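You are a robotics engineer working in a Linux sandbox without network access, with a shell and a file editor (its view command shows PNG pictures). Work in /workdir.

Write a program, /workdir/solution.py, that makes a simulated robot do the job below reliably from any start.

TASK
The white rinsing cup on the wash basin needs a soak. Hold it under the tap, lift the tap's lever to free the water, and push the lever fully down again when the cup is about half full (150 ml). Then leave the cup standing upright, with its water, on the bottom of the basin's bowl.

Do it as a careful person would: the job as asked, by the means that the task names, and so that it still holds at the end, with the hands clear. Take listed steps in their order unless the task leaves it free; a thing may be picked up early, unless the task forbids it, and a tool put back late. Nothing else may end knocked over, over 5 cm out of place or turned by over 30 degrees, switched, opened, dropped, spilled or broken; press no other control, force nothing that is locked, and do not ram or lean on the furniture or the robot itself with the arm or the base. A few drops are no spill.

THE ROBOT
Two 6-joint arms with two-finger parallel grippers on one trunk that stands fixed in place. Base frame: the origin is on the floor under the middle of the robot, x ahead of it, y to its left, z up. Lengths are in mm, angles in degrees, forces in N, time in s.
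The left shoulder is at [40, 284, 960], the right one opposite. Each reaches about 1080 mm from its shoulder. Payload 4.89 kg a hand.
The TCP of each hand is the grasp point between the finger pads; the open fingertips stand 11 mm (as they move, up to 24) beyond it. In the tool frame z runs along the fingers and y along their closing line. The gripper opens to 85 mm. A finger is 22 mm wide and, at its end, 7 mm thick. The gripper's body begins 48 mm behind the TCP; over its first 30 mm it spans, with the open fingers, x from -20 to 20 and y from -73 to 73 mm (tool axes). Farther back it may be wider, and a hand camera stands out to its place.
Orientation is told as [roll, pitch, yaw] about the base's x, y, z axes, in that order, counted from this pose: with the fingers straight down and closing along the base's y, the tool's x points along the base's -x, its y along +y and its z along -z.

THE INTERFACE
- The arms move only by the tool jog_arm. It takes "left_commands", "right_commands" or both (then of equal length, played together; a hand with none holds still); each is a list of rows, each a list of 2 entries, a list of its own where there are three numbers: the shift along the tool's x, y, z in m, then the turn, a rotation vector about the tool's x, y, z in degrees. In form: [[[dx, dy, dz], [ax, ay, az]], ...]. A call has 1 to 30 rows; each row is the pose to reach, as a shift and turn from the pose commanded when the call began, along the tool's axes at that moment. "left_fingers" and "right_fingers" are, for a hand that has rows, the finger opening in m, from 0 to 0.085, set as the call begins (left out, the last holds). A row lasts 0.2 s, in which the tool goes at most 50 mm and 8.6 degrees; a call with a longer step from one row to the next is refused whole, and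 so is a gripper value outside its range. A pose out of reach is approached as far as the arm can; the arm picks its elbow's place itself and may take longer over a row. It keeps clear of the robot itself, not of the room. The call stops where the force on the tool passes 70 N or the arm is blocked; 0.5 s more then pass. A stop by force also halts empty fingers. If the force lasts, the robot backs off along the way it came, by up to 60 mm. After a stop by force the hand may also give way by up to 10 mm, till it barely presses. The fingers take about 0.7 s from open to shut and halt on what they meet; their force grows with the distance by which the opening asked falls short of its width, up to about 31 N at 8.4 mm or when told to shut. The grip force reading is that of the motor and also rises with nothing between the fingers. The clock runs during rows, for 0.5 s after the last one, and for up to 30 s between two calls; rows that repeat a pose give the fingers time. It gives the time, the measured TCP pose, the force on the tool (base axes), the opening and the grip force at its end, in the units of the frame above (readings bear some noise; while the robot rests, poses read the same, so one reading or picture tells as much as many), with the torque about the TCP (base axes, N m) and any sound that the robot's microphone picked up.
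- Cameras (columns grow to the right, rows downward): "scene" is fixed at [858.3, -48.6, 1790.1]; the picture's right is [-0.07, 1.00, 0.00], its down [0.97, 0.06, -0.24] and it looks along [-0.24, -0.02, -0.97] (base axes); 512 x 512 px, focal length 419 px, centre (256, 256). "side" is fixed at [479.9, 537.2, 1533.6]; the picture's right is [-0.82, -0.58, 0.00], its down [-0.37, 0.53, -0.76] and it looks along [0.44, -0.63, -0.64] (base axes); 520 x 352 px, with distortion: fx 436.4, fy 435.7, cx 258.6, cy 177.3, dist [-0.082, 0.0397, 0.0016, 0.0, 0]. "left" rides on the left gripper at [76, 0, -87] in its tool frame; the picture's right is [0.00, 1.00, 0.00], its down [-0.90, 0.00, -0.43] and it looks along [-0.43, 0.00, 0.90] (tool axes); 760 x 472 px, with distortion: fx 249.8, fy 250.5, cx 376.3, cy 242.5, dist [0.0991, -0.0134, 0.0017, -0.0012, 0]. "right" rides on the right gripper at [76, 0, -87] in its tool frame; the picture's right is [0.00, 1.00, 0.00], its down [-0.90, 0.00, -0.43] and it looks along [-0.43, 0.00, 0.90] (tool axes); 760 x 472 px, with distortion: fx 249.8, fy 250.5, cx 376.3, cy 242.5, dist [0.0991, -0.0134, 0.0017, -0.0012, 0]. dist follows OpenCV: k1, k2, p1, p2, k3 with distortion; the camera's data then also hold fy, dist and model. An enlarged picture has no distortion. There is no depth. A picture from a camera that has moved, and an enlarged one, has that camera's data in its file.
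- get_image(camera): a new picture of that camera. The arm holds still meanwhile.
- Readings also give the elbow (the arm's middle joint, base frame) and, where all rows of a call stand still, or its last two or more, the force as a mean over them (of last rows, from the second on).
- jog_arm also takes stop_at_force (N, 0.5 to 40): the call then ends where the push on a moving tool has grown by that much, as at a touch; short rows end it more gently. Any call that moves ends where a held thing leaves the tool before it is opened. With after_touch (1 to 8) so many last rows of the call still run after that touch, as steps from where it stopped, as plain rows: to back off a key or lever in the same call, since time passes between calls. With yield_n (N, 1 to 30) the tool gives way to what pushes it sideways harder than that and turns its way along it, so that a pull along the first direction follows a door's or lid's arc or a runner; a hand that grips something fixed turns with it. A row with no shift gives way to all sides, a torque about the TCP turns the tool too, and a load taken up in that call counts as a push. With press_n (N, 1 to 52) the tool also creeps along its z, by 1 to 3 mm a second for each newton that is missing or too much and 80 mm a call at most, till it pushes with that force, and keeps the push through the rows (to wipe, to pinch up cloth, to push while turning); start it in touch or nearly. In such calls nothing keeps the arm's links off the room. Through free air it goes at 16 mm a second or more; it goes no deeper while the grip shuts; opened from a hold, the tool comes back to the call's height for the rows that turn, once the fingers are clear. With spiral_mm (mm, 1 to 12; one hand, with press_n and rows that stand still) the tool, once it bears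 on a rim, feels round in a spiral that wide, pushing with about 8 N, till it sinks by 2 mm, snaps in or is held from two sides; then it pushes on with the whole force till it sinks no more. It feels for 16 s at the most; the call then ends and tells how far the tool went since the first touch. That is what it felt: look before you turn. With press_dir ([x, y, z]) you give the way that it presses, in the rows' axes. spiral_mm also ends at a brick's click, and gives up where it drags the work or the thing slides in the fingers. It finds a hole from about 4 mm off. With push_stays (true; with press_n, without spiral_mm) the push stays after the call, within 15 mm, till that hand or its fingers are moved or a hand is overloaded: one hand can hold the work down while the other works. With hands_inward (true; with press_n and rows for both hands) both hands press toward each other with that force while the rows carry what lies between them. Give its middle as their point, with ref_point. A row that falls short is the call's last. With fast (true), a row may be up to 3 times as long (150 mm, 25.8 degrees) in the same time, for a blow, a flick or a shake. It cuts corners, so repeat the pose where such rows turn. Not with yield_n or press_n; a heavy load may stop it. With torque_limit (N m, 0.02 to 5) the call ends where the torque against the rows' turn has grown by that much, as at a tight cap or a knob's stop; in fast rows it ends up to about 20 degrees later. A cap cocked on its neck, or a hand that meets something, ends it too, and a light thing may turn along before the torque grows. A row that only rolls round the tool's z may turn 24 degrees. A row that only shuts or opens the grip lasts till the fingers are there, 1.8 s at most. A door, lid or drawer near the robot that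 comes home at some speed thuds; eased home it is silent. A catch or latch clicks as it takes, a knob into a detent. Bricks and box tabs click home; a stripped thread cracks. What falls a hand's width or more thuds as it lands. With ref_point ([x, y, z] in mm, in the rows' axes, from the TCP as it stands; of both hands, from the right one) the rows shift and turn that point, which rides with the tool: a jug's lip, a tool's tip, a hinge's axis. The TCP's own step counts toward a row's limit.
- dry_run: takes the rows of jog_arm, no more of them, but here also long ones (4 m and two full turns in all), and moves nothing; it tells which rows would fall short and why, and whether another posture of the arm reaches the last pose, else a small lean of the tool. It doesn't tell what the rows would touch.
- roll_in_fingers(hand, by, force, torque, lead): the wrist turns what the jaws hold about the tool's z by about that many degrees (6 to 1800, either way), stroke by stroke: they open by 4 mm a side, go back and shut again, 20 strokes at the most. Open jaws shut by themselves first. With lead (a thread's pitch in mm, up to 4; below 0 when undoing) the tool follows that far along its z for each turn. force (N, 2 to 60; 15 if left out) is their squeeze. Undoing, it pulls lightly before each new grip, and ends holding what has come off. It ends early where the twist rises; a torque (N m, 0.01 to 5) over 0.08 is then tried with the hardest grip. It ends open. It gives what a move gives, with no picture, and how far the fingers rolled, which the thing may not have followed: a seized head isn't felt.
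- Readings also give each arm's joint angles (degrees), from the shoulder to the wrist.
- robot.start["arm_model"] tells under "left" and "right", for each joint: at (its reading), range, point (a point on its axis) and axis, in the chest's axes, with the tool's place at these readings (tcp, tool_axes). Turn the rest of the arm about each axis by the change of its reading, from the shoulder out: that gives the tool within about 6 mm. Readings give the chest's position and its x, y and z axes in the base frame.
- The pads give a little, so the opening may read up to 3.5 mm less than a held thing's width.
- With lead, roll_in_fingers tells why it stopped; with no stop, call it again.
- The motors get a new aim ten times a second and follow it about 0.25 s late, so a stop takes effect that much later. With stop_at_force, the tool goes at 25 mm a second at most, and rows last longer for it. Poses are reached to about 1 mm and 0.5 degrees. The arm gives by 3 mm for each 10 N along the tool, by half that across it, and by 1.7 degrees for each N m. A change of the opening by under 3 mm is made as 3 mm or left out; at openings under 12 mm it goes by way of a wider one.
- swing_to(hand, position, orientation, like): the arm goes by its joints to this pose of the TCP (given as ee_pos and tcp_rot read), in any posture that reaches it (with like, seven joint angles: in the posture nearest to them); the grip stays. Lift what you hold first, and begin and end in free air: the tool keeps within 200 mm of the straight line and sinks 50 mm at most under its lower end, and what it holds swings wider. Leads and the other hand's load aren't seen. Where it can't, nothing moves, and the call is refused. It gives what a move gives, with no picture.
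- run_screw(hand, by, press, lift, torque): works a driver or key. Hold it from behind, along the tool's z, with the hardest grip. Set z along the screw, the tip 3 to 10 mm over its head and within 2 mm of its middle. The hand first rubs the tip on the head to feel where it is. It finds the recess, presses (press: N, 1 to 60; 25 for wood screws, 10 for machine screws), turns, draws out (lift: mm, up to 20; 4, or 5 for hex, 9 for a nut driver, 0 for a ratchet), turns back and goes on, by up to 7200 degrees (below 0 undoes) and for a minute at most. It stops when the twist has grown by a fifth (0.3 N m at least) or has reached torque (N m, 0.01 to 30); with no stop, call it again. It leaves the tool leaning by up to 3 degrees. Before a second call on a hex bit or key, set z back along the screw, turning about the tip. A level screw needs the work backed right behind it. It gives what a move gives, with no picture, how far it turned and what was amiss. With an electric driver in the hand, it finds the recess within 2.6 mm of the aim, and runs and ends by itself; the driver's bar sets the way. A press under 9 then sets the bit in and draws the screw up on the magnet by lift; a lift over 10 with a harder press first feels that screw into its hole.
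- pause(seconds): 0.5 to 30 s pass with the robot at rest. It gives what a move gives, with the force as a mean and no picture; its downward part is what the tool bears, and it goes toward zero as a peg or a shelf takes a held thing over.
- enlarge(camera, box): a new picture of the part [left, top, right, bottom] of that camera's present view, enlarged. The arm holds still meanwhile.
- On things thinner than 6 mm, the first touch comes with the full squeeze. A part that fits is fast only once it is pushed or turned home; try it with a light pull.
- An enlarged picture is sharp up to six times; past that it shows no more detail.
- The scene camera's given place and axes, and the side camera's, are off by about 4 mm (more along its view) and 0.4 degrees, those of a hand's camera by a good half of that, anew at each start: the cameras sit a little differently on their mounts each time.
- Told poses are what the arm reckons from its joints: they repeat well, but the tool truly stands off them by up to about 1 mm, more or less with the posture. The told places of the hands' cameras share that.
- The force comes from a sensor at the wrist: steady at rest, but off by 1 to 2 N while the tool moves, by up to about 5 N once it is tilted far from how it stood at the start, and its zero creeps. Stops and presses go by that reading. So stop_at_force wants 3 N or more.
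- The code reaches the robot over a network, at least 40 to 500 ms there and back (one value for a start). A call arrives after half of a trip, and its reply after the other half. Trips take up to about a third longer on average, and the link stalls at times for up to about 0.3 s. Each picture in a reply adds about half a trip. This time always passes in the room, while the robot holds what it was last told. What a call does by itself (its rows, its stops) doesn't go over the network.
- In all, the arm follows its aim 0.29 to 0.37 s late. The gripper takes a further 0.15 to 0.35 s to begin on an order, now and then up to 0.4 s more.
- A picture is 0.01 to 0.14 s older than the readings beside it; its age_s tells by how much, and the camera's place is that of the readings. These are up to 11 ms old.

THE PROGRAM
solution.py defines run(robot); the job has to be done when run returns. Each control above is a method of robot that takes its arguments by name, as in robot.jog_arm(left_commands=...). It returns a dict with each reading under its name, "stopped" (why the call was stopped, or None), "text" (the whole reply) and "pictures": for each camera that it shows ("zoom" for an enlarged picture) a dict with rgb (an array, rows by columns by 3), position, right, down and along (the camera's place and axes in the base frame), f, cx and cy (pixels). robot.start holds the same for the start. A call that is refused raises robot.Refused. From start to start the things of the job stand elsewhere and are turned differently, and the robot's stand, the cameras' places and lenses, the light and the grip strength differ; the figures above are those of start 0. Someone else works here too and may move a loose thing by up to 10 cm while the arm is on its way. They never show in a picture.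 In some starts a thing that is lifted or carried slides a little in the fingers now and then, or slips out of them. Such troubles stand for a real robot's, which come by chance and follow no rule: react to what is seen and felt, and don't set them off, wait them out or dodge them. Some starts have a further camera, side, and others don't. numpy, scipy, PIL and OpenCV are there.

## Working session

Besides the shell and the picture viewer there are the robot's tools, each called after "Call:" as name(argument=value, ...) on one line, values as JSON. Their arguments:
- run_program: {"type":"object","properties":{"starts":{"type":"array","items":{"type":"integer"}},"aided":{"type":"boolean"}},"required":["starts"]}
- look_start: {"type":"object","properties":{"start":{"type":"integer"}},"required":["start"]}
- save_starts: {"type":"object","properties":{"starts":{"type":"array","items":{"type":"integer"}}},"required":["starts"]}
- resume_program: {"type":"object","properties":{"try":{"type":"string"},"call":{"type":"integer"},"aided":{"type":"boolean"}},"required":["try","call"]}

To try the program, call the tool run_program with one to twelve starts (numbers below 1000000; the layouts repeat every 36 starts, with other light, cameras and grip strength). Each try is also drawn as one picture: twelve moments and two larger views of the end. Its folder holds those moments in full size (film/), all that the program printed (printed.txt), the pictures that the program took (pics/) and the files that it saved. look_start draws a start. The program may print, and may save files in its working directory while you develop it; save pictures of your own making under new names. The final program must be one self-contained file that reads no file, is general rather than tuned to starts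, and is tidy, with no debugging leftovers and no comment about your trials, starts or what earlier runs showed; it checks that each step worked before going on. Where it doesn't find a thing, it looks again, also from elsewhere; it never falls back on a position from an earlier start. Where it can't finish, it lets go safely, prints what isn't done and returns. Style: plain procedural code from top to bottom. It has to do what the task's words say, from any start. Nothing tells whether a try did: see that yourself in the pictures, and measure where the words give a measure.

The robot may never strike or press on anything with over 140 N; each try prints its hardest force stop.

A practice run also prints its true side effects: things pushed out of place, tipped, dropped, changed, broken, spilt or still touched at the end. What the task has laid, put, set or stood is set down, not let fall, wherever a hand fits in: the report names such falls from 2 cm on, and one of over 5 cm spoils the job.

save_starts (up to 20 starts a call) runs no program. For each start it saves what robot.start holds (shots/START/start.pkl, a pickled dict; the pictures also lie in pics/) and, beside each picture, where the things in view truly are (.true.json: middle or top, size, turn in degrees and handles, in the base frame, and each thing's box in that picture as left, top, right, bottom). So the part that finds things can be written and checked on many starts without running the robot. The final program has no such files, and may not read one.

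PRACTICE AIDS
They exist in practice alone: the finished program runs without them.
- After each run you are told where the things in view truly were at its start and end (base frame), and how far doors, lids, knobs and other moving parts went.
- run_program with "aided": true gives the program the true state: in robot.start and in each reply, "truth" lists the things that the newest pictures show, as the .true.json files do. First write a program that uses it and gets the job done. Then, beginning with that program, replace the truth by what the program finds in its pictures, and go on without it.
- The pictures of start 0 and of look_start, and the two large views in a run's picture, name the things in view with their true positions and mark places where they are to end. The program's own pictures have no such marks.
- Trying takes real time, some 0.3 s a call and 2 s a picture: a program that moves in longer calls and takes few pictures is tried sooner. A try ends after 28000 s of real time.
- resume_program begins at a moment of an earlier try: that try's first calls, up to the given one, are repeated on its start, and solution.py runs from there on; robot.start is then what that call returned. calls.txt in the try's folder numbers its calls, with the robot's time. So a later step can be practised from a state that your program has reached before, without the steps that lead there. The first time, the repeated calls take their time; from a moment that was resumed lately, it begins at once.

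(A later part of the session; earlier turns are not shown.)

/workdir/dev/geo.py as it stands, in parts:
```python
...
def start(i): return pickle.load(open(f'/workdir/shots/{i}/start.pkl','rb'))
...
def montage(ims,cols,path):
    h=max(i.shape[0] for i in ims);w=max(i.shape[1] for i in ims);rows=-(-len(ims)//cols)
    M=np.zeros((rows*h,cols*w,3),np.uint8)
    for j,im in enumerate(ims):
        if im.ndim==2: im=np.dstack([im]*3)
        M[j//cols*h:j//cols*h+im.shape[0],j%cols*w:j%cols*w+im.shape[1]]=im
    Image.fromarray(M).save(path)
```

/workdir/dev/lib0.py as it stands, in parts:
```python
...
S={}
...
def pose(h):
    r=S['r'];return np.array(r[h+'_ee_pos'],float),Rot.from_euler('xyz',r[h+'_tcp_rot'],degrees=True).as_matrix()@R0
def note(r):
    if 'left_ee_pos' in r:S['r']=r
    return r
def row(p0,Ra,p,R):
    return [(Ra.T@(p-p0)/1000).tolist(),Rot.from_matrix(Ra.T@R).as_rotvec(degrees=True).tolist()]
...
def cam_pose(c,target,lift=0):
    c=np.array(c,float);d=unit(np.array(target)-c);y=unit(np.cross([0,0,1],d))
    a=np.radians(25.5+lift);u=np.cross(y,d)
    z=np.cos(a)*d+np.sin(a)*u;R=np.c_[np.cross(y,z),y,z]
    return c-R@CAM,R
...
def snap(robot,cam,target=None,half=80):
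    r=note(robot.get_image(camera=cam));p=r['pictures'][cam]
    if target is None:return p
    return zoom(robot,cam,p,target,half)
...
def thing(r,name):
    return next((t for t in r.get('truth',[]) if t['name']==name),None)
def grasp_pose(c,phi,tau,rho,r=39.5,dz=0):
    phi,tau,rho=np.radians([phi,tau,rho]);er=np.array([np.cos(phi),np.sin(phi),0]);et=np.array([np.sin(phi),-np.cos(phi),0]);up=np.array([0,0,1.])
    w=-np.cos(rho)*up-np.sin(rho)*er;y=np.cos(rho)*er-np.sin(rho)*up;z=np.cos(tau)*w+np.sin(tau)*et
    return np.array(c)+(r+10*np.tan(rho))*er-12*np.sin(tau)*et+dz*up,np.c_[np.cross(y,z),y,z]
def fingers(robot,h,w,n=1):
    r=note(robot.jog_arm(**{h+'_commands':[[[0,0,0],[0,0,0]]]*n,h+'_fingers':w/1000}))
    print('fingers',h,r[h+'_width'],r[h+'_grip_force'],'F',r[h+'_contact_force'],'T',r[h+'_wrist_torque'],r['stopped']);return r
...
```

```bash
cd /workdir && cat dev/geo.py dev/model.py dev/show.py
```

```text
import pickle,json,glob,os,numpy as np,cv2
from PIL import Image,ImageDraw
np.set_printoptions(precision=1,suppress=True,linewidth=160)
def start(i): return pickle.load(open(f'/workdir/shots/{i}/start.pkl','rb'))
def truth(i):
    th={}
    for f in glob.glob(f'/workdir/shots/{i}/pics/*.true.json'):
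        for t in json.load(open(f))['things']: th[t['name']]=t
    return th
def loadpic(png):
    p=json.load(open(png[:-4]+'.json'))
    for k in('position','right','down','along','dist'):
        if k in p:p[k]=np.array(p[k],float)
    p['rgb']=np.array(Image.open(png).convert('RGB'));return p
def K(p): return np.array([[p['f'],0,p['cx']],[0,p.get('fy',p['f']),p['cy']],[0,0,1.]])
def Rc(p): return np.array([p['right'],p['down'],p['along']],float)
def project(p,P):
    P=np.asarray(P,float);q=(P-p['position'])@Rc(p).T
    x=q[...,0]/q[...,2];y=q[...,1]/q[...,2]
    if p.get('dist') is not None:
        k1,k2,p1,p2,k3=p['dist'];r=x*x+y*y;g=1+k1*r+k2*r*r+k3*r**3
        x,y=x*g+2*p1*x*y+p2*(r+2*x*x),y*g+p1*(r+2*y*y)+2*p2*x*y
    return np.stack([p['cx']+p['f']*x,p['cy']+p.get('fy',p['f'])*y],-1)
def ray(p,uv):
    d=p.get('dist');d=np.zeros(5) if d is None else np.asarray(d,float)
    n=cv2.undistortPointsIter(np.array(uv,float).reshape(-1,1,2),K(p),d,None,None,(3,50,1e-9)).reshape(-1,2)
    v=np.c_[n,np.ones(len(n))]@Rc(p);v/=np.linalg.norm(v,axis=1)[:,None]
    return v[0] if np.ndim(uv)==1 else v
def plane(p,uv,val,ax=2):
    v=ray(p,uv);t=(val-p['position'][ax])/v[...,ax];return p['position']+v*t[...,None]
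def tri(obs):
    A=np.zeros((3,3));b=np.zeros(3);L=[]
    for p,uv in obs:
        v=ray(p,uv);M=np.eye(3)-np.outer(v,v);A+=M;b+=M@p['position'];L.append((M,p['position']))
    X=np.linalg.solve(A,b);return X,np.array([np.linalg.norm(M@(X-o)) for M,o in L])
def basin_frame(b):
    a=np.radians(b['yaw']+90);R=np.array([[np.cos(a),-np.sin(a),0],[np.sin(a),np.cos(a),0],[0,0,1]])
    return np.array([b['top'][0],b['top'][1],0.]),R
def to_frame(p,o,R):
    q=dict(p);q['position']=R.T@(np.asarray(p['position'])-o)
    for k in('right','down','along'):q[k]=R.T@np.asarray(p[k])
    return q
def bpic(i,cam):
    o,R=basin_frame(truth(i)['wash basin']);return to_frame(start(i)['pictures'][cam],o,R)
def ortho(p,z,x0,x1,y0,y1,s=1.0):
    X,Y=np.meshgrid(np.arange(x1,x0,-s),np.arange(y1,y0,-s),indexing='ij')
    uv=project(p,np.stack([X,Y,np.full_like(X,z)],-1)).astype(np.float32)
    return cv2.remap(p['rgb'],uv[...,0],uv[...,1],cv2.INTER_LINEAR)
def grid(im,x1,y1,s,step):
    im=im.copy();H,W=im.shape[:2]
    for x in range(int(np.floor(x1/step))*step,int(x1-H*s),-step):
        r=int((x1-x)/s);im[r,::3]=(0,255,255);cv2.putText(im,str(x),(2,r-2),0,.35,(255,255,0))
    for y in range(int(np.floor(y1/step))*step,int(y1-W*s),-step):
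        c=int((y1-y)/s);im[::3,c]=(0,255,255);cv2.putText(im,str(y),(c+2,10),0,.35,(255,255,0))
    return im
def montage(ims,cols,path):
    h=max(i.shape[0] for i in ims);w=max(i.shape[1] for i in ims);rows=-(-len(ims)//cols)
    M=np.zeros((rows*h,cols*w,3),np.uint8)
    for j,im in enumerate(ims):
        if im.ndim==2: im=np.dstack([im]*3)
        M[j//cols*h:j//cols*h+im.shape[0],j%cols*w:j%cols*w+im.shape[1]]=im
    Image.fromarray(M).save(path)
from geo import *
from scipy.spatial.transform import Rotation as Rot
from lib0 import grasp_pose,unit
AM=start(0)['arm_model'];CH=np.array([0,0,960.])
J=[0,1,3,4,5,6]
def fk(h,q,am=AM):
    m=am[h];R=np.eye(3);t=np.zeros(3);pts=[];axs=[]
    for j,a in zip(J,q):
        p=np.array(m['point'][j])+CH;ax=unit(m['axis'][j]);pts.append(R@p+t);axs.append(R@ax)
        Q=Rot.from_rotvec(ax*np.radians(a-m['at'][j])).as_matrix();t=R@(p-Q@p)+t;R=R@Q
    return R@(np.array(m['tcp'])+CH)+t,R@np.array(m['tool_axes']).T,np.array(pts),np.array(axs)
def ik(h,p,R,q=None,am=AM):
    q=np.array([10,40,70,130,90,0.]) if q is None else np.array(q,float);lim=np.array(am[h]['range'])[J]
    for i in range(60):
        a,A,pts,axs=fk(h,q,am);e=np.r_[p-a,200*Rot.from_matrix(R@A.T).as_rotvec()]
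        if np.linalg.norm(e)<.05:break
        Jm=np.r_[np.cross(axs,a-pts).T,200*axs.T];d=np.degrees(np.linalg.solve(Jm.T@Jm+30*np.eye(6),Jm.T@e))
        q=np.clip(q+d*min(1,20/abs(d).max()),lim[:,0],lim[:,1])
    return q,np.linalg.norm(e)
def chain(a,b,r,r2=None):
    a,b=np.array(a,float),np.array(b,float);r2=r if r2 is None else r2;n=int(np.linalg.norm(b-a)/(min(r,r2)*.7))+2;t=np.linspace(0,1,n)[:,None]
    return np.c_[a+(b-a)*t,r+(r2-r)*t]
def gripper(w):
    s=[];th=np.arcsin((w/2-5.7)/57.5);zj=-77.5+57.5*np.cos(th);a=np.radians(40)-th;dy,dz=31.5*np.cos(a)+3.76*np.sin(a),31.5*np.sin(a)-3.76*np.cos(a)
    for g in(-1,1):
        for x in(-7.5,0,7.5): s.append(chain([x,g*(w/2+3.7),zj+6],[x,g*(w/2+3.7),zj+41],3.8))
        for x in(-13,0,13): s.append(chain([x,g*(w/2+7.5),zj],[x,g*13.2,-77.5],6.5))
        for x in(-7,7):
            s.append(chain([x,g*(w/2+7.5),zj+3],[x,g*(w/2+25.5),zj-6.5],7));s.append(chain([x,g*(w/2+25.5),zj-6.5],[x,g*(30.6+dy),-83.5+dz],7));s.append(chain([x,g*30.6,-83.5],[x,g*(30.6+dy),-83.5+dz],7))
    s+= [chain([0,-22,-72],[0,22,-72],20),chain([0,0,-112],[0,0,-150],39),chain([30,0,-120],[80,0,-100],8),[[82,0,-99,27]]]
    return np.vstack(s)
def place(s,p,R): return np.c_[s[:,:3]@R.T+p,s[:,3]]
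def arm(h,q,am=AM):
    p,R,P,A=fk(h,q,am);z=R[:,2];lat=unit(P[4]-P[3]);w2=unit(P[5]-P[4])
    return np.vstack([chain(p-150*z,P[5]-20*z,40),chain(P[4]-20*w2,P[4]+60*w2,40),chain(P[3]-20*lat,P[4],42),chain(P[2],P[3],45,40),chain(P[2],P[2]+130*lat,58),chain(P[1],P[2]+130*lat,55)])
def gap(a,b): return (np.linalg.norm(a[:,None,:3]-b[None,:,:3],axis=2)-a[:,None,3]-b[None,:,3]).min()
TAP=np.vstack([chain([183.5,4,830],[183.5,4,903],22.5),chain([165,4,856],[125,4,880],14,12),chain([125,4,880],[94,4,890],12),chain([92.3,3.5,878],[92.3,3.5,885],8.5)])
LEVER=np.vstack([chain([179,15,919],[172.5,33,928],7,5.5),chain([172.5,33,928],[163.5,59,935.2],5.5)])
BOTTLE=chain([181,-167,850],[181,-167,1030],42,35)
def cupshape(c):
    s=[]
    for a in np.radians(np.arange(0,360,10)):
        e=np.array([np.cos(a),np.sin(a),0]);s.append(chain(c+41*e-[0,0,3],c+41*e-[0,0,7],3));s.append(chain(c+36*e-[0,0,12],c+30*e-[0,0,93],3))
    return np.vstack(s)
def Rz(a): return Rot.from_euler('z',a,degrees=True).as_matrix()
ROD=unit([-10,29,8.]);HINGE=unit([.94,.33,0]);PIV=np.array([183,4,905.])
def lever_pose(spin,skew,back=10,reach=13):
    g=np.array([162.5,62,936])-back*ROD
    up=unit(np.cross(HINGE,ROD));z=np.cos(np.radians(spin))*HINGE-np.sin(np.radians(spin))*up;n=np.cross(ROD,z)
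    z=np.cos(np.radians(skew))*z+np.sin(np.radians(skew))*ROD
    return g-reach*z,np.c_[np.cross(n,z),n,z]
if __name__=='__main__':
    print(ik('left',np.array([990.1,153.8,924.4]),grasp_pose([0,0,0],90,35,5)[1]))
    GR=gripper(11);GO=gripper(30);GL=gripper(9);c=np.array([72,10,858.])
    print('cup-tap',gap(cupshape(c),TAP))
    for spin in(30,40,50):
      for skew in(0,15,30):
        p,R=lever_pose(spin,skew);g=place(GO,p,R)
        out=[f'spin {spin} skew {skew} x{R[:,0].round(1)} tap {gap(g,TAP):.0f} bottle {gap(g,BOTTLE):.0f} wall {237-(g[:,0]+g[:,3]).max():.0f}']
        for O in([805,3,0],[805,-147,0],[755,-197,0]):
            O=np.array(O,float);q,e=ik('right',p+O,R,[0,40,70,130,90,-80]);A=arm('right',q);A[:,:3]-=O;out.append(f'el {q[2]:.0f} j5 {q[4]:.0f} j6 {q[5]:.0f} e{e:.0f} ymin {(A[:,1]-A[:,3]).min():.0f}')
            if O[1]==-147: AR=np.vstack([g,A]);OO=O
        for phi in(75,60,45,30):
            pl,Rl=grasp_pose(c,phi,33,16);q,e=ik('left',pl+OO,Rl);A=arm('left',q);A[:,:3]-=OO;gl=place(GL,pl,Rl)
            out.append(f'{phi}:{gap(np.vstack([gl,A]),AR):.0f}')
        print(' | '.join(out))
    for tau in(25,33,40):
      for phi in(90,75,60,45,30):
        pl,Rl=grasp_pose(c,phi,tau,16);gl=place(GL,pl,Rl);out=[]
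        for O in([805,3,0],[805,-147,0],[755,-197,0]):
            O=np.array(O,float);q,e=ik('left',pl+O,Rl);A=arm('left',q);A[:,:3]-=O;out.append(f'el {q[2]:.0f} e{e:.0f} ymax {(A[:,1]+A[:,3]).max():.0f}')
        print(tau,phi,f'tap {gap(gl,TAP):.0f} lever {gap(gl,LEVER):.0f} stream {gap(gl,chain([92,3.5,872],[92,3.5,770],2)):.0f}',out)
import sys,re
for l in open(sys.argv[1]):
    l=re.sub(r"'centre': |'foot_top_z': |'yaw': |'tilt': ",'',l.rstrip());l=re.sub(r'\.0(?=[\],])','',l);l=re.sub(r'(?<=\d) \[[-\d., ]+\]$','',l) if l.startswith('t ') else l
    print(re.sub(r' +',' ',l)[:200])
```

View /workdir/runs/011_start3/film.png

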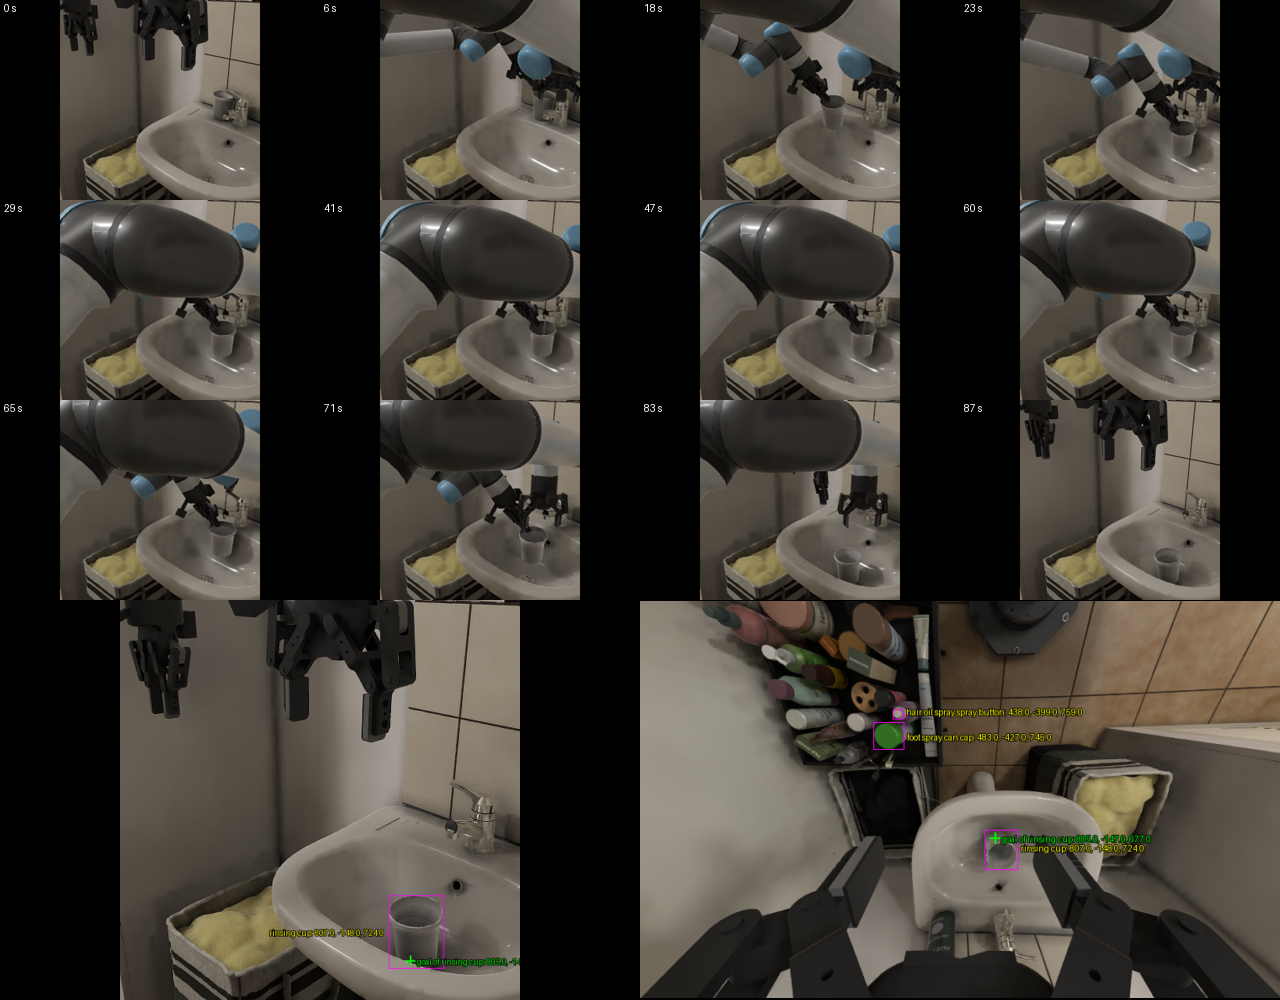

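```bash
cd /workdir && python dev/show.py runs/011_start3/printed.txt; ls runs/011_start3 runs/011_start3/pics | head -100; cat shots/3/pics/*left.true.json | head -120
```

```text
t 3.2 right at [ 845.3 -207.3 978.6] err [ 0.47 -0.18 -0.29] rot err 0.17 F [0.4, 2.1, 0] T [-0.26, 0, -0.06] w 85.3 0.1
t 3.2 left at [852.3 -5.4 980.4] err [ 0.17 0.16 -0.19] rot err 0.24 F [-0.4, 0.5, -0.1] T [-0.09, -0.07, 0] w 85.3 0.0
t 6.0 left at [977.8 -28.1 961. ] err [-0.2 0.34 0. ] rot err 0.22 F [-0.9, 0, -1.1] T [-0.05, -0.18, 0.07] w 36.5 0.0
({[984, -71, 868], -90, 0, [820, 916]}, 0.6, -0.1)
t 7.3 left at [978.5 -28.9 957.1] err [ 0.5 -0.46 1.1 ] rot err 0.20 F [-0.3, -0.1, -1] T [-0.05, -0.12, 0.06] w 36.5 0.0
t 10.2 left at [977.7 -28.7 910.5] err [-0.3 -0.26 -0.5 ] rot err 0.20 F [-0.4, -0.9, -0.9] T [0.04, -0.12, 0.12] w 36.5 0.1
({[984, -71, 868], -90, 0, [820, 916]}, 0.6, -0.1)
fingers left 9.3 24.4 F [-0.2, 0, -0.5] T [0.05, -0.13, 0.12] None
t 14.4 left at [974.5 13.2 913.6] err [-0.5 -0.36 -0.4 ] rot err 0.28 F [-0.6, -0.5, -1] T [0.02, -0.14, 0.1] w 9.3 23.8
t 15.9 left at [968.5 13.5 924.9] err [ 0.5 -0.06 -0.1 ] rot err 0.48 F [-0.4, 0.1, -1.8] T [-0.06, -0.14, 0.04] w 9.3 23.8
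({[973, -28, 879], -91, 0, [831, 928]}, 1, -1.8)
t 18.2 left at [846.4 6.4 922.5] err [-0.08 0.45 -0.5 ] rot err 0.41 F [0, -0.2, -1.3] T [-0.03, -0.07, 0.04] w 8.4 24.1
t 20.5 left at [835.5 -85.4 852.7] err [ 0.12 -0.11 -0.3 ] rot err 0.14 F [-0.6, 0.3, -1.1] T [-0.07, -0.12, 0.03] w 8.4 24.0
({[834, -127, 798], -106, 11, [739, 857]}, 1, -1.8)
t 23.2 left at [ 882.1 -104.5 853.3] err [-1.28 -0.21 0.3 ] rot err 0.59 F [-4.4, 1.2, -0.5] T [-0.12, 0.08, -0.05] w 8.4 23.8
({[878, -146, 799], -107, 9, [743, 856]}, 1, -1.8)
t 26.8 right at [ 940.3 -119.6 982.4] err [-0.39 0.95 0.19] rot err 0.18 F [-0.3, 1.3, 0.8] T [-0.19, -0.03, -0.07] w 29.9 0.2
t 29.2 right at [ 964.4 -100.1 943.4] err [-0.07 -0.5 -0.13] rot err 0.15 F [0, 1.3, 0.9] T [-0.2, 0.01, -0.05] w 29.9 0.0
fingers right 13.9 18.2 F [-2.4, 3.3, 0.6] T [-0.05, 0.13, -0.18] None
pause t 36.0 L [-2.8, 0.2, -1.1] [-0.13, -0.06, 0.01] 8.4 R [-2.8, 3.5, 0.8] ({[879, -146, 800], -107, 8, [744, 856]}, 1, -2.1)
t 37.5 right at [ 965.3 -103.4 948.9] err [-0.97 1.33 -0.67] rot err 0.24 F [-6.4, 5.3, -1.6] T [-0.12, 0.15, -0.23] w 13.3 16.5
pause t 39.1 L [-2.5, 0.3, -1.4] [-0.12, -0.04, -0.01] 8.4 R [-6.7, 4.4, -1.5] ({[879, -146, 800], -107, 8, [744, 856]}, 6.8, -1.9)
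pause t 40.8 L [-2.7, 0.1, -1.7] [-0.16, -0.08, 0] 8.4 R [-6.2, 4.5, -1.9] ({[879, -146, 800], -107, 8, [744, 856]}, 6.9, -1.9)
pause t 42.4 L [-2.7, 0.2, -1.4] [-0.18, -0.07, -0.02] 8.4 R [-6.4, 4.1, -1.7] ({[878, -146, 800], -107, 8, [744, 855]}, 6.9, -1.8)
pause t 44.0 L [-2.9, 0.1, -1.3] [-0.14, -0.04, -0.03] 8.4 R [-6, 4, -1.8] ({[878, -146, 800], -107, 8, [744, 855]}, 7, -1.8)
pause t 45.7 L [-3, -0.1, -2.1] [-0.17, -0.09, -0.03] 8.4 R [-6.4, 4.2, -1.9] ({[878, -146, 800], -107, 8, [744, 855]}, 7, -1.8)
pause t 47.3 L [-3, 0.2, -2] [-0.19, -0.08, -0.04] 8.4 R [-6.4, 3.9, -1.6] ({[878, -146, 799], -107, 8, [744, 855]}, 7, -1.8)
pause t 48.9 L [-3.1, 0.5, -2.4] [-0.21, -0.07, -0.06] 8.4 R [-6.4, 4.1, -1.6] ({[878, -146, 799], -107, 8, [744, 855]}, 7.1, -1.8)
pause t 50.5 L [-3.4, 0.1, -2.4] [-0.17, -0.07, -0.05] 8.4 R [-5.9, 4.1, -1.8] ({[878, -146, 799], -107, 8, [743, 855]}, 7.1, -1.8)
pause t 52.1 L [-3.3, -0.5, -2.8] [-0.11, -0.04, -0.04] 8.4 R [-5.7, 3.9, -1.8] ({[878, -146, 799], -107, 8, [743, 855]}, 7.1, -1.9)
pause t 53.7 L [-3.4, -0.3, -3] [-0.13, -0.03, -0.06] 8.4 R [-5.8, 3.7, -1.6] ({[878, -146, 799], -107, 8, [743, 855]}, 7.1, -2.0)
t 55.5 right at [963.5 -97.2 942.8] err [ 0.28 -1.15 4.57] rot err 0.89 F [-5.7, 2.5, 5.5] T [0.13, 0.19, -0.34] w 14.5 19.3
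pause t 59.7 L [-2.9, -0.3, -4.5] [-0.1, -0.06, -0.03] 8.4 R [-5.6, 2.7, 5.8] ({[878, -146, 799], -107, 8, [743, 855]}, -0, -1.7)
t 61.1 right at [964.8 -98.2 942.7] err [-0.13 2.69 -2.51] rot err 0.98 F [-7.4, 7, 2.3] T [-0.17, 0.2, -0.22] w 13.3 16.4
fingers right 29.6 0.1 F [-0.2, 1.6, 0.3] T [-0.19, -0.05, -0.08] None
t 65.2 right at [ 942.7 -124.1 980.5] err [ 2.01 -3.55 -1.71] rot err 0.46 F [0.1, 1.5, -0.5] T [-0.12, -0.06, -0.07] w 29.6 0.1
({[878, -146, 799], -107, 8, [743, 854]}, 0.2, -1.4)
t 69.2 right at [ 818.2 -178.3 894.5] err [ 0.13 -0.53 -0.28] rot err 0.23 F [-0.1, 0.3, -0.5] T [-0.04, 0.03, 0.02] w 85.3 0.1
t 71.2 left at [ 832.3 -103.6 849.7] err [ 1.92 1.69 -0.3 ] rot err 0.67 F [5.2, 3.2, -6.3] T [-0.14, 0.2, 0.07] w 8.4 23.8
t 73.2 left at [ 820.1 -108.5 786.9] err [-0.98 -1.36 1.9 ] rot err 0.80 F [-0.2, 0.5, -2.9] T [-0.08, -0.19, 0.07] w 8.1 23.4
({[812, -149, 726], -111, 11, [667, 785]}, 0.2, -1.4)
STOPPED stopped in row 3 (left hand): the force on the tool changed by as much as was asked; the commanded pose now lies on the row's line, as far along as the tool got
t 74.9 left at [ 820.4 -108.5 786.3] err [-0.68 -1.36 36.3 ] rot err 0.71 F [-1, -0.5, -4.3] T [0.06, -0.21, 0.09] w 7.5 24.1
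({[810, -152, 728], -112, 8, [672, 783]}, 0.2, -1.4)
pause t 76.6 L [-0.9, 0.1, -4] [-0.02, -0.2, 0.06] 7.5 R [0.1, 0.5, -0.2] ({[810, -151, 728], -112, 8, [672, 784]}, 0.2, -1.4)
fingers left 33.9 0.0 F [-0.5, 0.2, -1.3] T [-0.13, -0.12, 0.02] None
t 80.3 left at [ 820.1 -108. 836. ] err [ 0.2 1.2 -0.6] rot err 0.10 F [0.1, 2.5, -4] T [-0.23, -0.18, -0.08] w 33.6 0.0
t 82.5 left at [804.4 -31.6 947.8] err [ 0.04 -0.57 1.47] rot err 0.23 F [-0.7, 0.3, -0.6] T [-0.05, -0.1, 0.01] w 33.9 0.1
zoom right [338, 173, 476, 310] (473, 760, 3) 870.9 275.0 240.0
({[807, -148, 724], -110, 6, [671, 777]}, 0.2, -1.4)
t 87.0 left at [ 544.8 134.3 1110. ] err [ 0.2 -0.5 -1.1] rot err 0.17 F [-0.4, 0.2, -0.6] T [-0.02, -0.05, 0] w 33.9 0.1
t 87.0 right at [ 490.3 -271.6 1164.3] err [ 0.5 1. -0.7] rot err 0.30 F [0.4, 0.4, -0.4] T [-0.05, 0.03, 0.01] w 85.3 0.1
runs/011_start3:
calls.txt
film
film.png
log.pkl
pics
printed.txt
solution.py

runs/011_start3/pics:
000_left.json
000_left.png
000_right.json
000_right.png
000_scene.json
000_scene.png
000_side.json
000_side.png
002_right.json
002_right.png
003_left.json
003_left.png
006_left.json
006_left.png
009_left.json
009_left.png
014_left.json
014_left.png
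018_left.json
018_left.png
019_right.json
019_right.png
021_left.json
021_left.png
024_right.json
024_right.png
027_right.json
027_right.png
031_right.json
031_right.png
033_right.json
033_right.png
035_right.json
035_right.png
037_right.json
037_right.png
040_right.json
040_right.png
042_right.json
042_right.png
044_right.json
044_right.png
047_right.json
047_right.png
049_right.json
049_right.png
051_right.json
051_right.png
053_right.json
053_right.png
056_left.json
056_left.png
058_right.json
058_right.png
065_left.json
065_left.png
066_right.json
066_right.png
068_right.json
068_right.png
072_left.json
072_left.png
080_left.json
080_left.png
081_right.json
081_right.png
082_zoom.json
082_zoom.png
{"time_s": 0.0, "things": [{"name": "rinsing cup", "centre": [984.0, -71.0, 868.0], "size": [88.0, 86.0, 96.0], "yaw": -90.0, "tilt": 0, "foot_top_z": [820.0, 916.0], "box": [232, 374, 296, 456]}, {"name": "wash basin", "top": [805.0, -147.0, 677.0], "size": [220.0, 150.0], "yaw": -90.0}, {"name": "hair oil spray spray button", "centre": [438.0, -399.0, 759.0], "handles": [[438.0, -399.0, 771.0]], "moves": "slides", "axis": [0.0, 0.0, -1.0], "now": -0.0, "shut_open": [0.0, 5.0], "box": [-51, 69, -12, 86]}, {"name": "foot spray can cap", "centre": [483.0, -427.0, 745.0], "size": [52.0, 52.0, 52.0], "yaw": -70.0, "tilt": 0, "foot_top_z": [719.0, 771.0], "box": [-50, 94, 31, 139]}]}
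```

```bash
cd /workdir && cat > dev/lib1.py <<'EOF'
AIM={}
def sync(h): AIM[h]=pose(h)
def go(robot,goals,speed=150,spin=30,hold=0,quiet=False,**kw):
    for h in goals:
        if h not in AIM:sync(h)
    cur={h:AIM[h] for h in goals};T=.4
    for h,(p,R) in goals.items():
        T=max(T,1.5*np.linalg.norm(p-cur[h][0])/speed,1.5*np.degrees(Rot.from_matrix(cur[h][1].T@R).magnitude())/spin)
    n=int(np.ceil(T/.2));u=np.arange(1,n+1)/n;ts=list(u*u*(3-2*u))+[1]*hold
    while ts:
        part,ts=ts[:30],ts[30:];args={};new={}
        for h,(p,R) in goals.items():
            pa,Ra=cur[h];rv=Rot.from_matrix(Ra.T@R).as_rotvec();L=[(pa+(p-pa)*t,Ra@Rot.from_rotvec(rv*t).as_matrix()) for t in part]
            args[h+'_commands']=[row(*AIM[h],*q) for q in L];new[h]=L[-1]
        r=note(robot.jog_arm(**args,**kw));AIM.update(new)
        if r['stopped']:
            print('STOPPED',r['stopped'][:60])
            for h in goals:sync(h)
            break
    for h,(p,R) in goals.items():
        q,Q=pose(h)
        if not quiet:print('t',r['time'],h,'at',q-S['O'],'err',q-p,'%.2f'%np.degrees(Rot.from_matrix(Q.T@R).magnitude()),'F',r[h+'_contact_force'],'w',r[h+'_width'],cupstate())
    return r
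def cupstate():
    r=S['r'];c=thing(r,'rinsing cup');l=thing(r,'basin tap lever');k=thing(r,'basin tap heat collar')
    return (c and ((np.array(c['centre'])-S['O']).tolist(),c['yaw'],c['tilt'],c['foot_top_z'])),l and l['now'],k and k['now']
EOF
cat > dev/e6.py <<'EOF'
def gp(c,phi): return grasp_pose(c,phi,30,17,dz=-5)
def run(robot):
    note(robot.start);O=S['O']=np.array(thing(robot.start,'wash basin')['top'])*[1,1,0]
    def cupc(): return np.array(thing(S['r'],'rinsing cup')['centre'])+[0,0,48]
    go(robot,{'left':cam_pose(O+[-50,190,1020],O+[150,90,860],0)},speed=230,spin=40)
    p,R=gp(cupc(),90)
    go(robot,{'left':(p+[0,0,50],R)},left_fingers=.036,spin=40)
    for i in range(4):
        snap(robot,'left');c=cupc();p,R=gp(c,90)
        go(robot,{'left':(p+[0,0,45],R)})
        go(robot,{'left':(p,R)},stop_at_force=4)
        if np.linalg.norm(cupc()-c)<4:break
        go(robot,{'left':(p+[0,0,50],R)})
    fingers(robot,'left',0,3)
    b=c-O;y=max(b[1],118)
    go(robot,{'left':gp(O+[b[0]-3,y,917],90)},speed=50)
    go(robot,{'left':gp(O+[b[0]-10,y,930],90)},speed=50)
    go(robot,{'left':gp(O+[40,100,928],80)},speed=80)
    go(robot,{'left':gp(O+[0,0,800],60)},speed=80)
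    for x,y in[(0,0),(10,0),(20,0),(30,0),(45,0),(60,0),(-10,0),(-20,0),(-35,0),(-50,0),(0,15),(0,30),(0,50),(15,30),(30,30),(0,-15),(0,-30),(15,-30),(0,0)]:
        go(robot,{'left':gp(O+[x,y,815],60)},speed=80,quiet=True)
        print('--- spot',x,y,cupstate())
        go(robot,{'left':gp(O+[x,y,755],60)},speed=30,stop_at_force=3)
        p,R=pose('left');go(robot,{'left':(p-[0,0,1.5],R)},quiet=True)
        fingers(robot,'left',40,5);print('   stands',cupstate())
        c=cupc();p,R=gp(c,60);go(robot,{'left':(p,R)},speed=30,quiet=True,stop_at_force=4)
        fingers(robot,'left',0,3)
        p,R=AIM['left'];go(robot,{'left':(p+[0,0,25],R)},speed=60,quiet=True)
EOF
cat dev/lib0.py dev/lib1.py dev/e6.py > solution.py
```

```text
(no output)
```

Call:
run_program(starts=[14], aided=true)

```text
start 14: the program ran to its end; ended at 325 s after 143 calls; force stops 0; side effects: tooth cup tipped; picture: runs/012_start14/film.png
truly, at the start (base frame, mm): rinsing cup middle [982.0, 133.0, 867.0], turned -90.0 degrees; wash basin top [805.0, -47.0, 677.0], turned -90.0 degrees; hair oil spray spray button middle [437.0, -299.0, 759.0], slid to -0.0 (shut 0.0, open 5.0); foot spray can cap middle [483.0, -327.0, 745.0], turned -70.0 degrees; body spray can cap middle [410.0, -334.0, 713.0], turned 105.0 degrees; sheen spray can cap middle [300.0, -329.0, 735.0], turned 155.0 degrees; talc spray can cap middle [461.0, -409.0, 696.0], turned -90.0 degrees; face mist bottle spray button middle [545.0, -462.0, 724.0], slid to -0.0 (shut 0.0, open 5.0); toothbrush middle [545.0, -352.0, 664.0], turned 165.0 degrees; toothbrush middle [514.0, -364.0, 664.0], turned -123.0 degrees
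truly, at the end (base frame, mm): rinsing cup middle [788.0, 19.0, 723.0], turned 38.0 degrees; wash basin top [805.0, -47.0, 677.0], turned -90.0 degrees; basin tap heat collar middle [988.0, -43.0, 889.0], turned to 0.0 degrees (shut -45.0, open 45.0); basin tap lever middle [985.0, -34.0, 914.0], turned to -0.0 degrees (shut 0.0, open 26.0); face wash bottle middle [986.0, -214.0, 920.0], turned -58.0 degrees; hair oil spray spray button middle [437.0, -299.0, 759.0], slid to -0.0 (shut 0.0, open 5.0); foot spray can cap middle [483.0, -327.0, 745.0], turned -70.0 degrees; face wash bottle pump middle [980.0, -217.0, 1048.0], slid to -0.0 (shut 0.0, open 14.0); body spray can cap middle [410.0, -334.0, 713.0], turned 105.0 degrees; sheen spray can cap middle [300.0, -329.0, 735.0], turned 155.0 degrees; dental floss box middle [532.0, -253.0, 583.0], turned -88.0 degrees; talc spray can cap middle [461.0, -409.0, 696.0], turned -90.0 degrees; face mist bottle spray button middle [545.0, -462.0, 724.0], slid to -0.0 (shut 0.0, open 5.0); toothbrush middle [545.0, -352.0, 664.0], turned 165.0 degrees; toothbrush middle [514.0, -364.0, 664.0], turned -123.0 degrees
truly, parts that move: hair oil spray spray button slides from 0 (shut) to 5 (open) mm: -0 at the start, -0 to -0 on the way, -0 at the end; face mist bottle spray button slides from 0 (shut) to 5 (open) mm: -0 at the start, -0 to -0 on the way, -0 at the end; basin tap lever turns from 0 (shut) to 26 (open) degrees: -0 at the start, -0 to -0 on the way, -0 at the end; basin tap heat collar turns from -45 (shut) to 45 (open) degrees: 0 at the start, 0 to 0 on the way, 0 at the end; face wash bottle pump slides from 0 (shut) to 14 (open) mm: -0 at the start, -0 to -0 on the way, -0 at the end
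.9] err [-0.38  0.14 -1.1 ] 0.08 F [-0.3, -0.6, 0.3] w 0.0 (([-35.0, 32.0, 721.0], -127.0, 68, [647.0, 795.0]), -0.0, 0.0)
fingers left 40.0 0.1 F [0.0, -0.6, 0.3] T [0.14, -0.02, 0.03] None
   stands (([-35.0, 32.0, 721.0], -127.0, 68, [647.0, 795.0]), -0.0, 0.0)
STOPPED stopped in row 12 (left hand): the force on the tool changed
fingers left 0.0 34.5 F [-0.1, -1.3, 0.5] T [0.23, -0.01, 0.1] None
--- spot 0 -15 (([-37.0, 30.0, 721.0], -128.0, 68, [647.0, 795.0]), -0.0, 0.0)
t 260.4 left at [ 16.1  24.6 749.1] err [ 0.02 -0.26 -0.9 ] 0.42 F [0.2, -1.2, 0.8] w 0.0 (([-37.0, 30.0, 721.0], -128.0, 68, [647.0, 795.0]), -0.0, 0.0)
fingers left 40.0 0.4 F [1.3, -0.8, 2.8] T [0.11, -0.08, 0.12] None
   stands (([-41.0, 23.0, 725.0], -140.0, 67, [655.0, 795.0]), -0.0, 0.0)
STOPPED stopped in row 11 (left hand): the force on the tool changed
fingers left 0.0 34.4 F [0.5, -1.2, 0.3] T [0.17, -0.06, 0.07] None
--- spot 0 -30 (([2.0, 44.0, 719.0], -31.0, 71, [646.0, 792.0]), -0.0, 0.0)
STOPPED stopped in row 12 (left hand): the force on the tool changed
t 277.6 left at [ 16.4   9.7 764.1] err [ 0.32 -0.16 14.1 ] 0.22 F [-0.3, -0.4, 1.0] w 0.0 (([4.0, 44.0, 719.0], -29.0, 72, [646.0, 792.0]), -0.0, 0.0)
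fingers left 40.0 0.0 F [-0.4, -0.7, 0.7] T [0.18, -0.07, 0.09] None
   stands (([0.0, 56.0, 721.0], -14.0, 70, [649.0, 792.0]), -0.0, 0.0)
STOPPED stopped in row 17 (left hand): the force on the tool changed
fingers left 0.0 34.4 F [0.1, -0.5, 0.8] T [0.13, -0.03, 0.05] None
--- spot 15 -30 (([-21.0, 61.0, 723.0], 15.0, 69, [660.0, 786.0]), -0.0, 0.0)
t 296.6 left at [ 30.7   9.2 750.1] err [-0.38 -0.66  0.1 ] 0.32 F [-0.2, -0.4, 0.3] w 0.0 (([-21.0, 61.0, 723.0], 15.0, 69, [660.0, 786.0]), -0.0, 0.0)
fingers left 40.0 0.0 F [-0.1, -0.6, 0.9] T [0.19, 0.01, 0.06] None
   stands (([-21.0, 61.0, 723.0], 15.0, 69, [660.0, 786.0]), -0.0, 0.0)
STOPPED stopped in row 14 (left hand): the force on the tool changed
fingers left 0.0 34.4 F [0.0, -0.3, 0.5] T [0.14, -0.03, 0.01] None
--- spot 0 0 (([-24.0, 70.0, 725.0], 19.0, 70, [654.0, 796.0]), -0.0, 0.0)
t 314.5 left at [ 17.2  39.8 750.3] err [ 1.12 -0.06  0.3 ] 0.43 F [0.0, -0.3, 0.5] w 0.0 (([-24.0, 70.0, 725.0], 19.0, 70, [654.0, 796.0]), -0.0, 0.0)
fingers left 40.0 0.2 F [-0.4, -0.6, 0.7] T [0.16, -0.07, 0.07] None
   stands (([-21.0, 69.0, 725.0], 19.0, 70, [653.0, 797.0]), -0.0, 0.0)
STOPPED stopped in row 8 (left hand): the force on the tool changed 
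fingers left 0.0 33.8 F [0.3, -1.0, 0.8] T [0.22, 0.01, 0.04] None
```

```bash
cd /workdir && grep -v '^fingers\|^STOPPED' runs/012_start14/printed.txt | sed 's/\.0\([],]\)/\1/g; s/err \[[^]]*\]//; s/  */ /g' | cut -c1-170 | head -48
```

```text
t 3.3 left at [ 47.1 141.1 980.2] 0.20 F [-1, -0.5, -0.8] w 85.2 (([177, 180, 867], -90, 3, [816, 919]), -0, 0.0)
t 5.9 left at [171.2 222.5 960.3] 0.12 F [-0.8, -0.6, -1.1] w 35.6 (([173, 148, 868], -83, 0, [820, 916]), -0, 0.0)
t 7.9 left at [166.9 190.8 956.1] 0.07 F [-1, -0.2, -1.5] w 35.6 (([173, 148, 868], -83, 0, [820, 916]), -0, 0.0)
t 10.7 left at [166.8 190.4 911.1] 0.06 F [-0.5, -0.4, -0.8] w 35.6 (([173, 148, 868], -83, 0, [820, 916]), -0, 0.0)
t 14.3 left at [164.5 190.6 912. ] 0.07 F [-0.6, -0.5, -0.9] w 9.2 (([170, 149, 870], -83, 2, [820, 920]), -0, 0.0)
t 15.9 left at [157. 191. 924.6] 0.07 F [-0.6, -0.4, -1.4] w 9.2 (([163, 150, 882], -83, 2, [832, 932]), -0, 0.0)
t 19.3 left at [ 42. 142.9 922.9] 0.21 F [-0.3, -0.6, -1] w 9.2 (([41, 101, 881], -93, 2, [831, 930]), -0, 0.0)
t 23.5 left at [ 16. 39.9 794.9] 0.29 F [0.5, -0.5, -0.3] w 9.2 (([0, 1, 753], -113, 2, [703, 802]), -0, 0.0)
--- spot 0 0 (([1, 1, 767], -113, 2, [717, 817]), -0, 0.0)
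t 28.4 left at [ 16.1 39.6 766.7] 0.16 F [-0.5, -0.8, 0.7] w 9.2 (([1, 1, 724], -113, 2, [674, 774]), -0, 0.0)
 stands (([0, 0, 724], -114, 1, [675, 773]), -0, 0.0)
--- spot 10 0 (([11, 1, 767], -113, 2, [717, 817]), -0, 0.0)
t 42.7 left at [ 26.1 40.2 771.7] 0.20 F [-0.3, -0.8, 0.6] w 9.2 (([11, 1, 729], -113, 2, [679, 779]), -0, 0.0)
 stands (([4, 5, 724], -126, 7, [669, 779]), -0, 0.0)
--- spot 20 0 (([22, 0, 771], -123, 5, [717, 824]), -0, 0.0)
t 57.2 left at [ 36.4 39.2 772.7] 0.54 F [-0.3, -0.8, 1] w 8.8 (([23, 0, 734], -123, 6, [680, 787]), -0, 0.0)
 stands (([14, 10, 727], -152, 13, [667, 786]), -0, 0.0)
--- spot 30 0 (([37, -2, 772], -144, 13, [713, 831]), -0, 0.0)
t 71.7 left at [ 46.5 39.9 776.7] 0.40 F [-0.6, -1.2, 0.4] w 8.8 (([38, -2, 739], -144, 13, [680, 798]), -0, 0.0)
 stands (([26, 14, 731], 174, 16, [671, 791]), -0, 0.0)
--- spot 45 0 (([51, -1, 773], -168, 12, [713, 832]), -0, 0.0)
t 85.9 left at [ 59.9 40.2 784.1] 0.26 F [-1.6, -1.3, -0.1] w 8.8 (([50, -2, 747], -168, 12, [688, 807]), -0, 0.0)
 stands (([41, 14, 737], 149, 16, [674, 801]), -0, 0.0)
--- spot 60 0 (([65, -1, 774], 172, 12, [714, 833]), -0, 0.0)
t 99.0 left at [ 75.4 39.4 810. ] 0.78 F [-3.2, -0.4, 0.1] w 8.8 (([64, -2, 773], 172, 12, [714, 833]), -0, 0.0)
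 stands (([-24, 37, 721], 154, 68, [660, 782]), -0, 0.0)
--- spot -10 0 (([-26, 38, 721], -159, 68, [647, 795]), -0, 0.0)
t 118.5 left at [ 6.4 39.6 768.3] 0.28 F [-0.2, -1.2, 0.3] w 0.0 (([-27, 38, 721], -159, 68, [646, 795]), -0, 0.0)
 stands (([-32, 31, 721], -170, 67, [650, 793]), -0, 0.0)
--- spot -20 0 (([-25, 46, 721], -157, 69, [651, 790]), -0, 0.0)
t 133.2 left at [ -4.1 39.2 774.2] 0.10 F [-0.7, -1.1, 0.4] w 0.0 (([-26, 47, 721], -158, 69, [651, 790]), -0, 0.0)
 stands (([-27, 52, 722], -149, 69, [663, 781]), -0, 0.0)
--- spot -35 0 (([-22, 61, 723], -146, 69, [652, 795]), -0, 0.0)
t 148.6 left at [-18.5 39.2 776.9] 0.06 F [0.2, -1.6, 1.5] w 0.0 (([-22, 62, 723], -146, 69, [652, 795]), -0, 0.0)
 stands (([-21, 70, 726], -149, 69, [653, 798]), -0, 0.0)
--- spot -50 0 (([-20, 67, 724], -149, 70, [653, 795]), -0, 0.0)
t 163.2 left at [-34.4 39.3 770.8] 0.08 F [-0.7, -1.3, 1.4] w 0.0 (([-20, 67, 724], -149, 70, [653, 795]), -0, 0.0)
 stands (([-8, 75, 728], -158, 72, [659, 796]), -0, 0.0)
--- spot 0 15 (([-6, 73, 725], -157, 70, [654, 795]), -0, 0.0)
t 178.2 left at [ 16.1 55.7 773.9] 0.33 F [0, -1.4, 1.3] w 0.0 (([-6, 73, 725], -157, 70, [654, 796]), -0, 0.0)
 stands (([-6, 74, 725], -158, 70, [653, 798]), -0, 0.0)
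--- spot 0 30 (([-14, 63, 723], -159, 70, [652, 793]), -0, 0.0)
t 194.0 left at [ 16. 69.2 749.9] 0.34 F [-0.6, -1.4, 0.4] w 0.0 (([-24, 49, 721], -145, 69, [647, 794]), -0, 0.0)
 stands (([-33, 35, 721], -148, 70, [652, 790]), -0, 0.0)
--- spot 0 50 (([-28, 37, 720], -141, 70, [647, 793]), -0, 0.0)
t 209.8 left at [ 15.6 89.5 760.2] 0.47 F [-0.3, -1.1, 0.3] w 0.0 (([-28, 37, 720], -141, 70, [647, 793]), -0, 0.0)
 stands (([-28, 37, 720], -141, 70, [647, 793]), -0, 0.0)
--- spot 15 30 (([-28, 37, 720], -141, 70, [647, 793]), -0, 0.0)
```

```bash
cd /workdir
cd dev && python -c "
from geo import *
L=pickle.load(open('../runs/011_start3/log.pkl','rb'))
print([(i,t) for i,(t,p,r) in enumerate(L)])
montage([L[i][1]['rgb'] for i in (0,1,2,3,4,5)],2,'../v/a.png')
montage([L[i][1]['rgb'] for i in (6,7,8,9,15,21)],2,'../v/b.png')
import numpy as np
from scipy.spatial.transform import Rotation as Rot
for i in range(0,38,3):
    s=start(i)
    for h in('left','right'):
        p=s['pictures'][h];R=Rot.from_euler('xyz',s[h+'_tcp_rot'],degrees=True).as_matrix()@np.diag([-1,1,-1.])
        print(i,h,R.T@(p['position']-np.array(s[h+'_ee_pos'])),(R.T@p['along']).round(2)*100,p['rgb'].shape,p['f'],p['cx'],p['cy'],end=' | ')
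    print()
"
```

```text
[(0, 'survey'), (1, 'survey'), (2, 'hover'), (3, 'astride'), (4, 'held'), (5, 'held'), (6, 'heldR'), (7, 'held'), (8, 'prelever'), (9, 'lever'), (10, 'fill'), (11, 'fill'), (12, 'fill'), (13, 'fill'), (14, 'fill'), (15, 'fill'), (16, 'fill'), (17, 'fill'), (18, 'fill'), (19, 'fill'), (20, 'fill'), (21, 'stream'), (22, 'fill'), (23, 'held'), (24, 'prelever'), (25, 'top'), (26, 'held'), (27, 'end'), (28, 'end'), (29, 'endzoom')]
0 left [ 75.5   0.1 -86.6] [-43.   0.  90.] (472, 760, 3) 249.8 376.3 242.5 | 0 right [ 75.2  -0.6 -86.2] [-43.  -0.  90.] (472, 760, 3) 249.8 376.3 242.5 | 
3 left [ 75.4  -0.3 -86.7] [-43.  -0.  90.] (472, 760, 3) 249.8 376.3 242.5 | 3 right [ 76.2  -0.6 -86.4] [-43.  -0.  90.] (472, 760, 3) 249.8 376.3 242.5 | 
6 left [ 75.6   0.3 -86.1] [-43.   0.  90.] (472, 760, 3) 249.8 376.3 242.5 | 6 right [ 75.7  -0.8 -85.9] [-43.   0.  90.] (472, 760, 3) 249.8 376.3 242.5 | 
9 left [ 75.5  -0.1 -86.8] [-43.   0.  90.] (472, 760, 3) 249.8 376.3 242.5 | 9 right [ 76.5   0.1 -86.4] [-43.   0.  90.] (472, 760, 3) 249.8 376.3 242.5 | 
12 left [ 76.2   0.1 -86.3] [-43.  -0.  90.] (472, 760, 3) 249.8 376.3 242.5 | 12 right [ 75.2   0.5 -86.6] [-43.   0.  90.] (472, 760, 3) 249.8 376.3 242.5 | 
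15 left [ 76.1  -0.3 -86.3] [-43.  -0.  90.] (472, 760, 3) 249.8 376.3 242.5 | 15 right [ 76.3   0.9 -86.2] [-43.  -0.  90.] (472, 760, 3) 249.8 376.3 242.5 | 
18 left [ 75.7   0.5 -86.6] [-43.   0.  90.] (472, 760, 3) 249.8 376.3 242.5 | 18 right [ 74.8  -0.1 -86.2] [-43.   0.  90.] (472, 760, 3) 249.8 376.3 242.5 | 
21 left [ 75.9   0.2 -86.7] [-43.   0.  90.] (472, 760, 3) 249.8 376.3 242.5 | 21 right [ 74.6   0.3 -86.3] [-43.   0.  90.] (472, 760, 3) 249.8 376.3 242.5 | 
24 left [ 76.1  -0.5 -86.4] [-43.  -0.  90.] (472, 760, 3) 249.8 376.3 242.5 | 24 right [ 75.6   1.1 -86.3] [-43.  -0.  90.] (472, 760, 3) 249.8 376.3 242.5 | 
27 left [ 76.1  -0.3 -86.5] [-43.  -0.  90.] (472, 760, 3) 249.8 376.3 242.5 | 27 right [ 76.4   0.6 -86.5] [-43.  -0.  90.] (472, 760, 3) 249.8 376.3 242.5 | 
30 left [ 76.3   0.  -86.2] [-43.  -0.  90.] (472, 760, 3) 249.8 376.3 242.5 | 30 right [ 75.1   0.8 -86.3] [-43.  -0.  90.] (472, 760, 3) 249.8 376.3 242.5 | 
33 left [ 75.3   0.4 -86.7] [-43.  -0.  90.] (472, 760, 3) 249.8 376.3 242.5 | 33 right [ 75.7  -1.4 -86.6] [-43.  -0.  90.] (472, 760, 3) 249.8 376.3 242.5 | 
36 left [ 75.9   0.2 -87. ] [-43.   0.  90.] (472, 760, 3) 249.8 376.3 242.5 | 36 right [ 75.2   0.4 -86.5] [-43.   0.  90.] (472, 760, 3) 249.8 376.3 242.5 | 
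```

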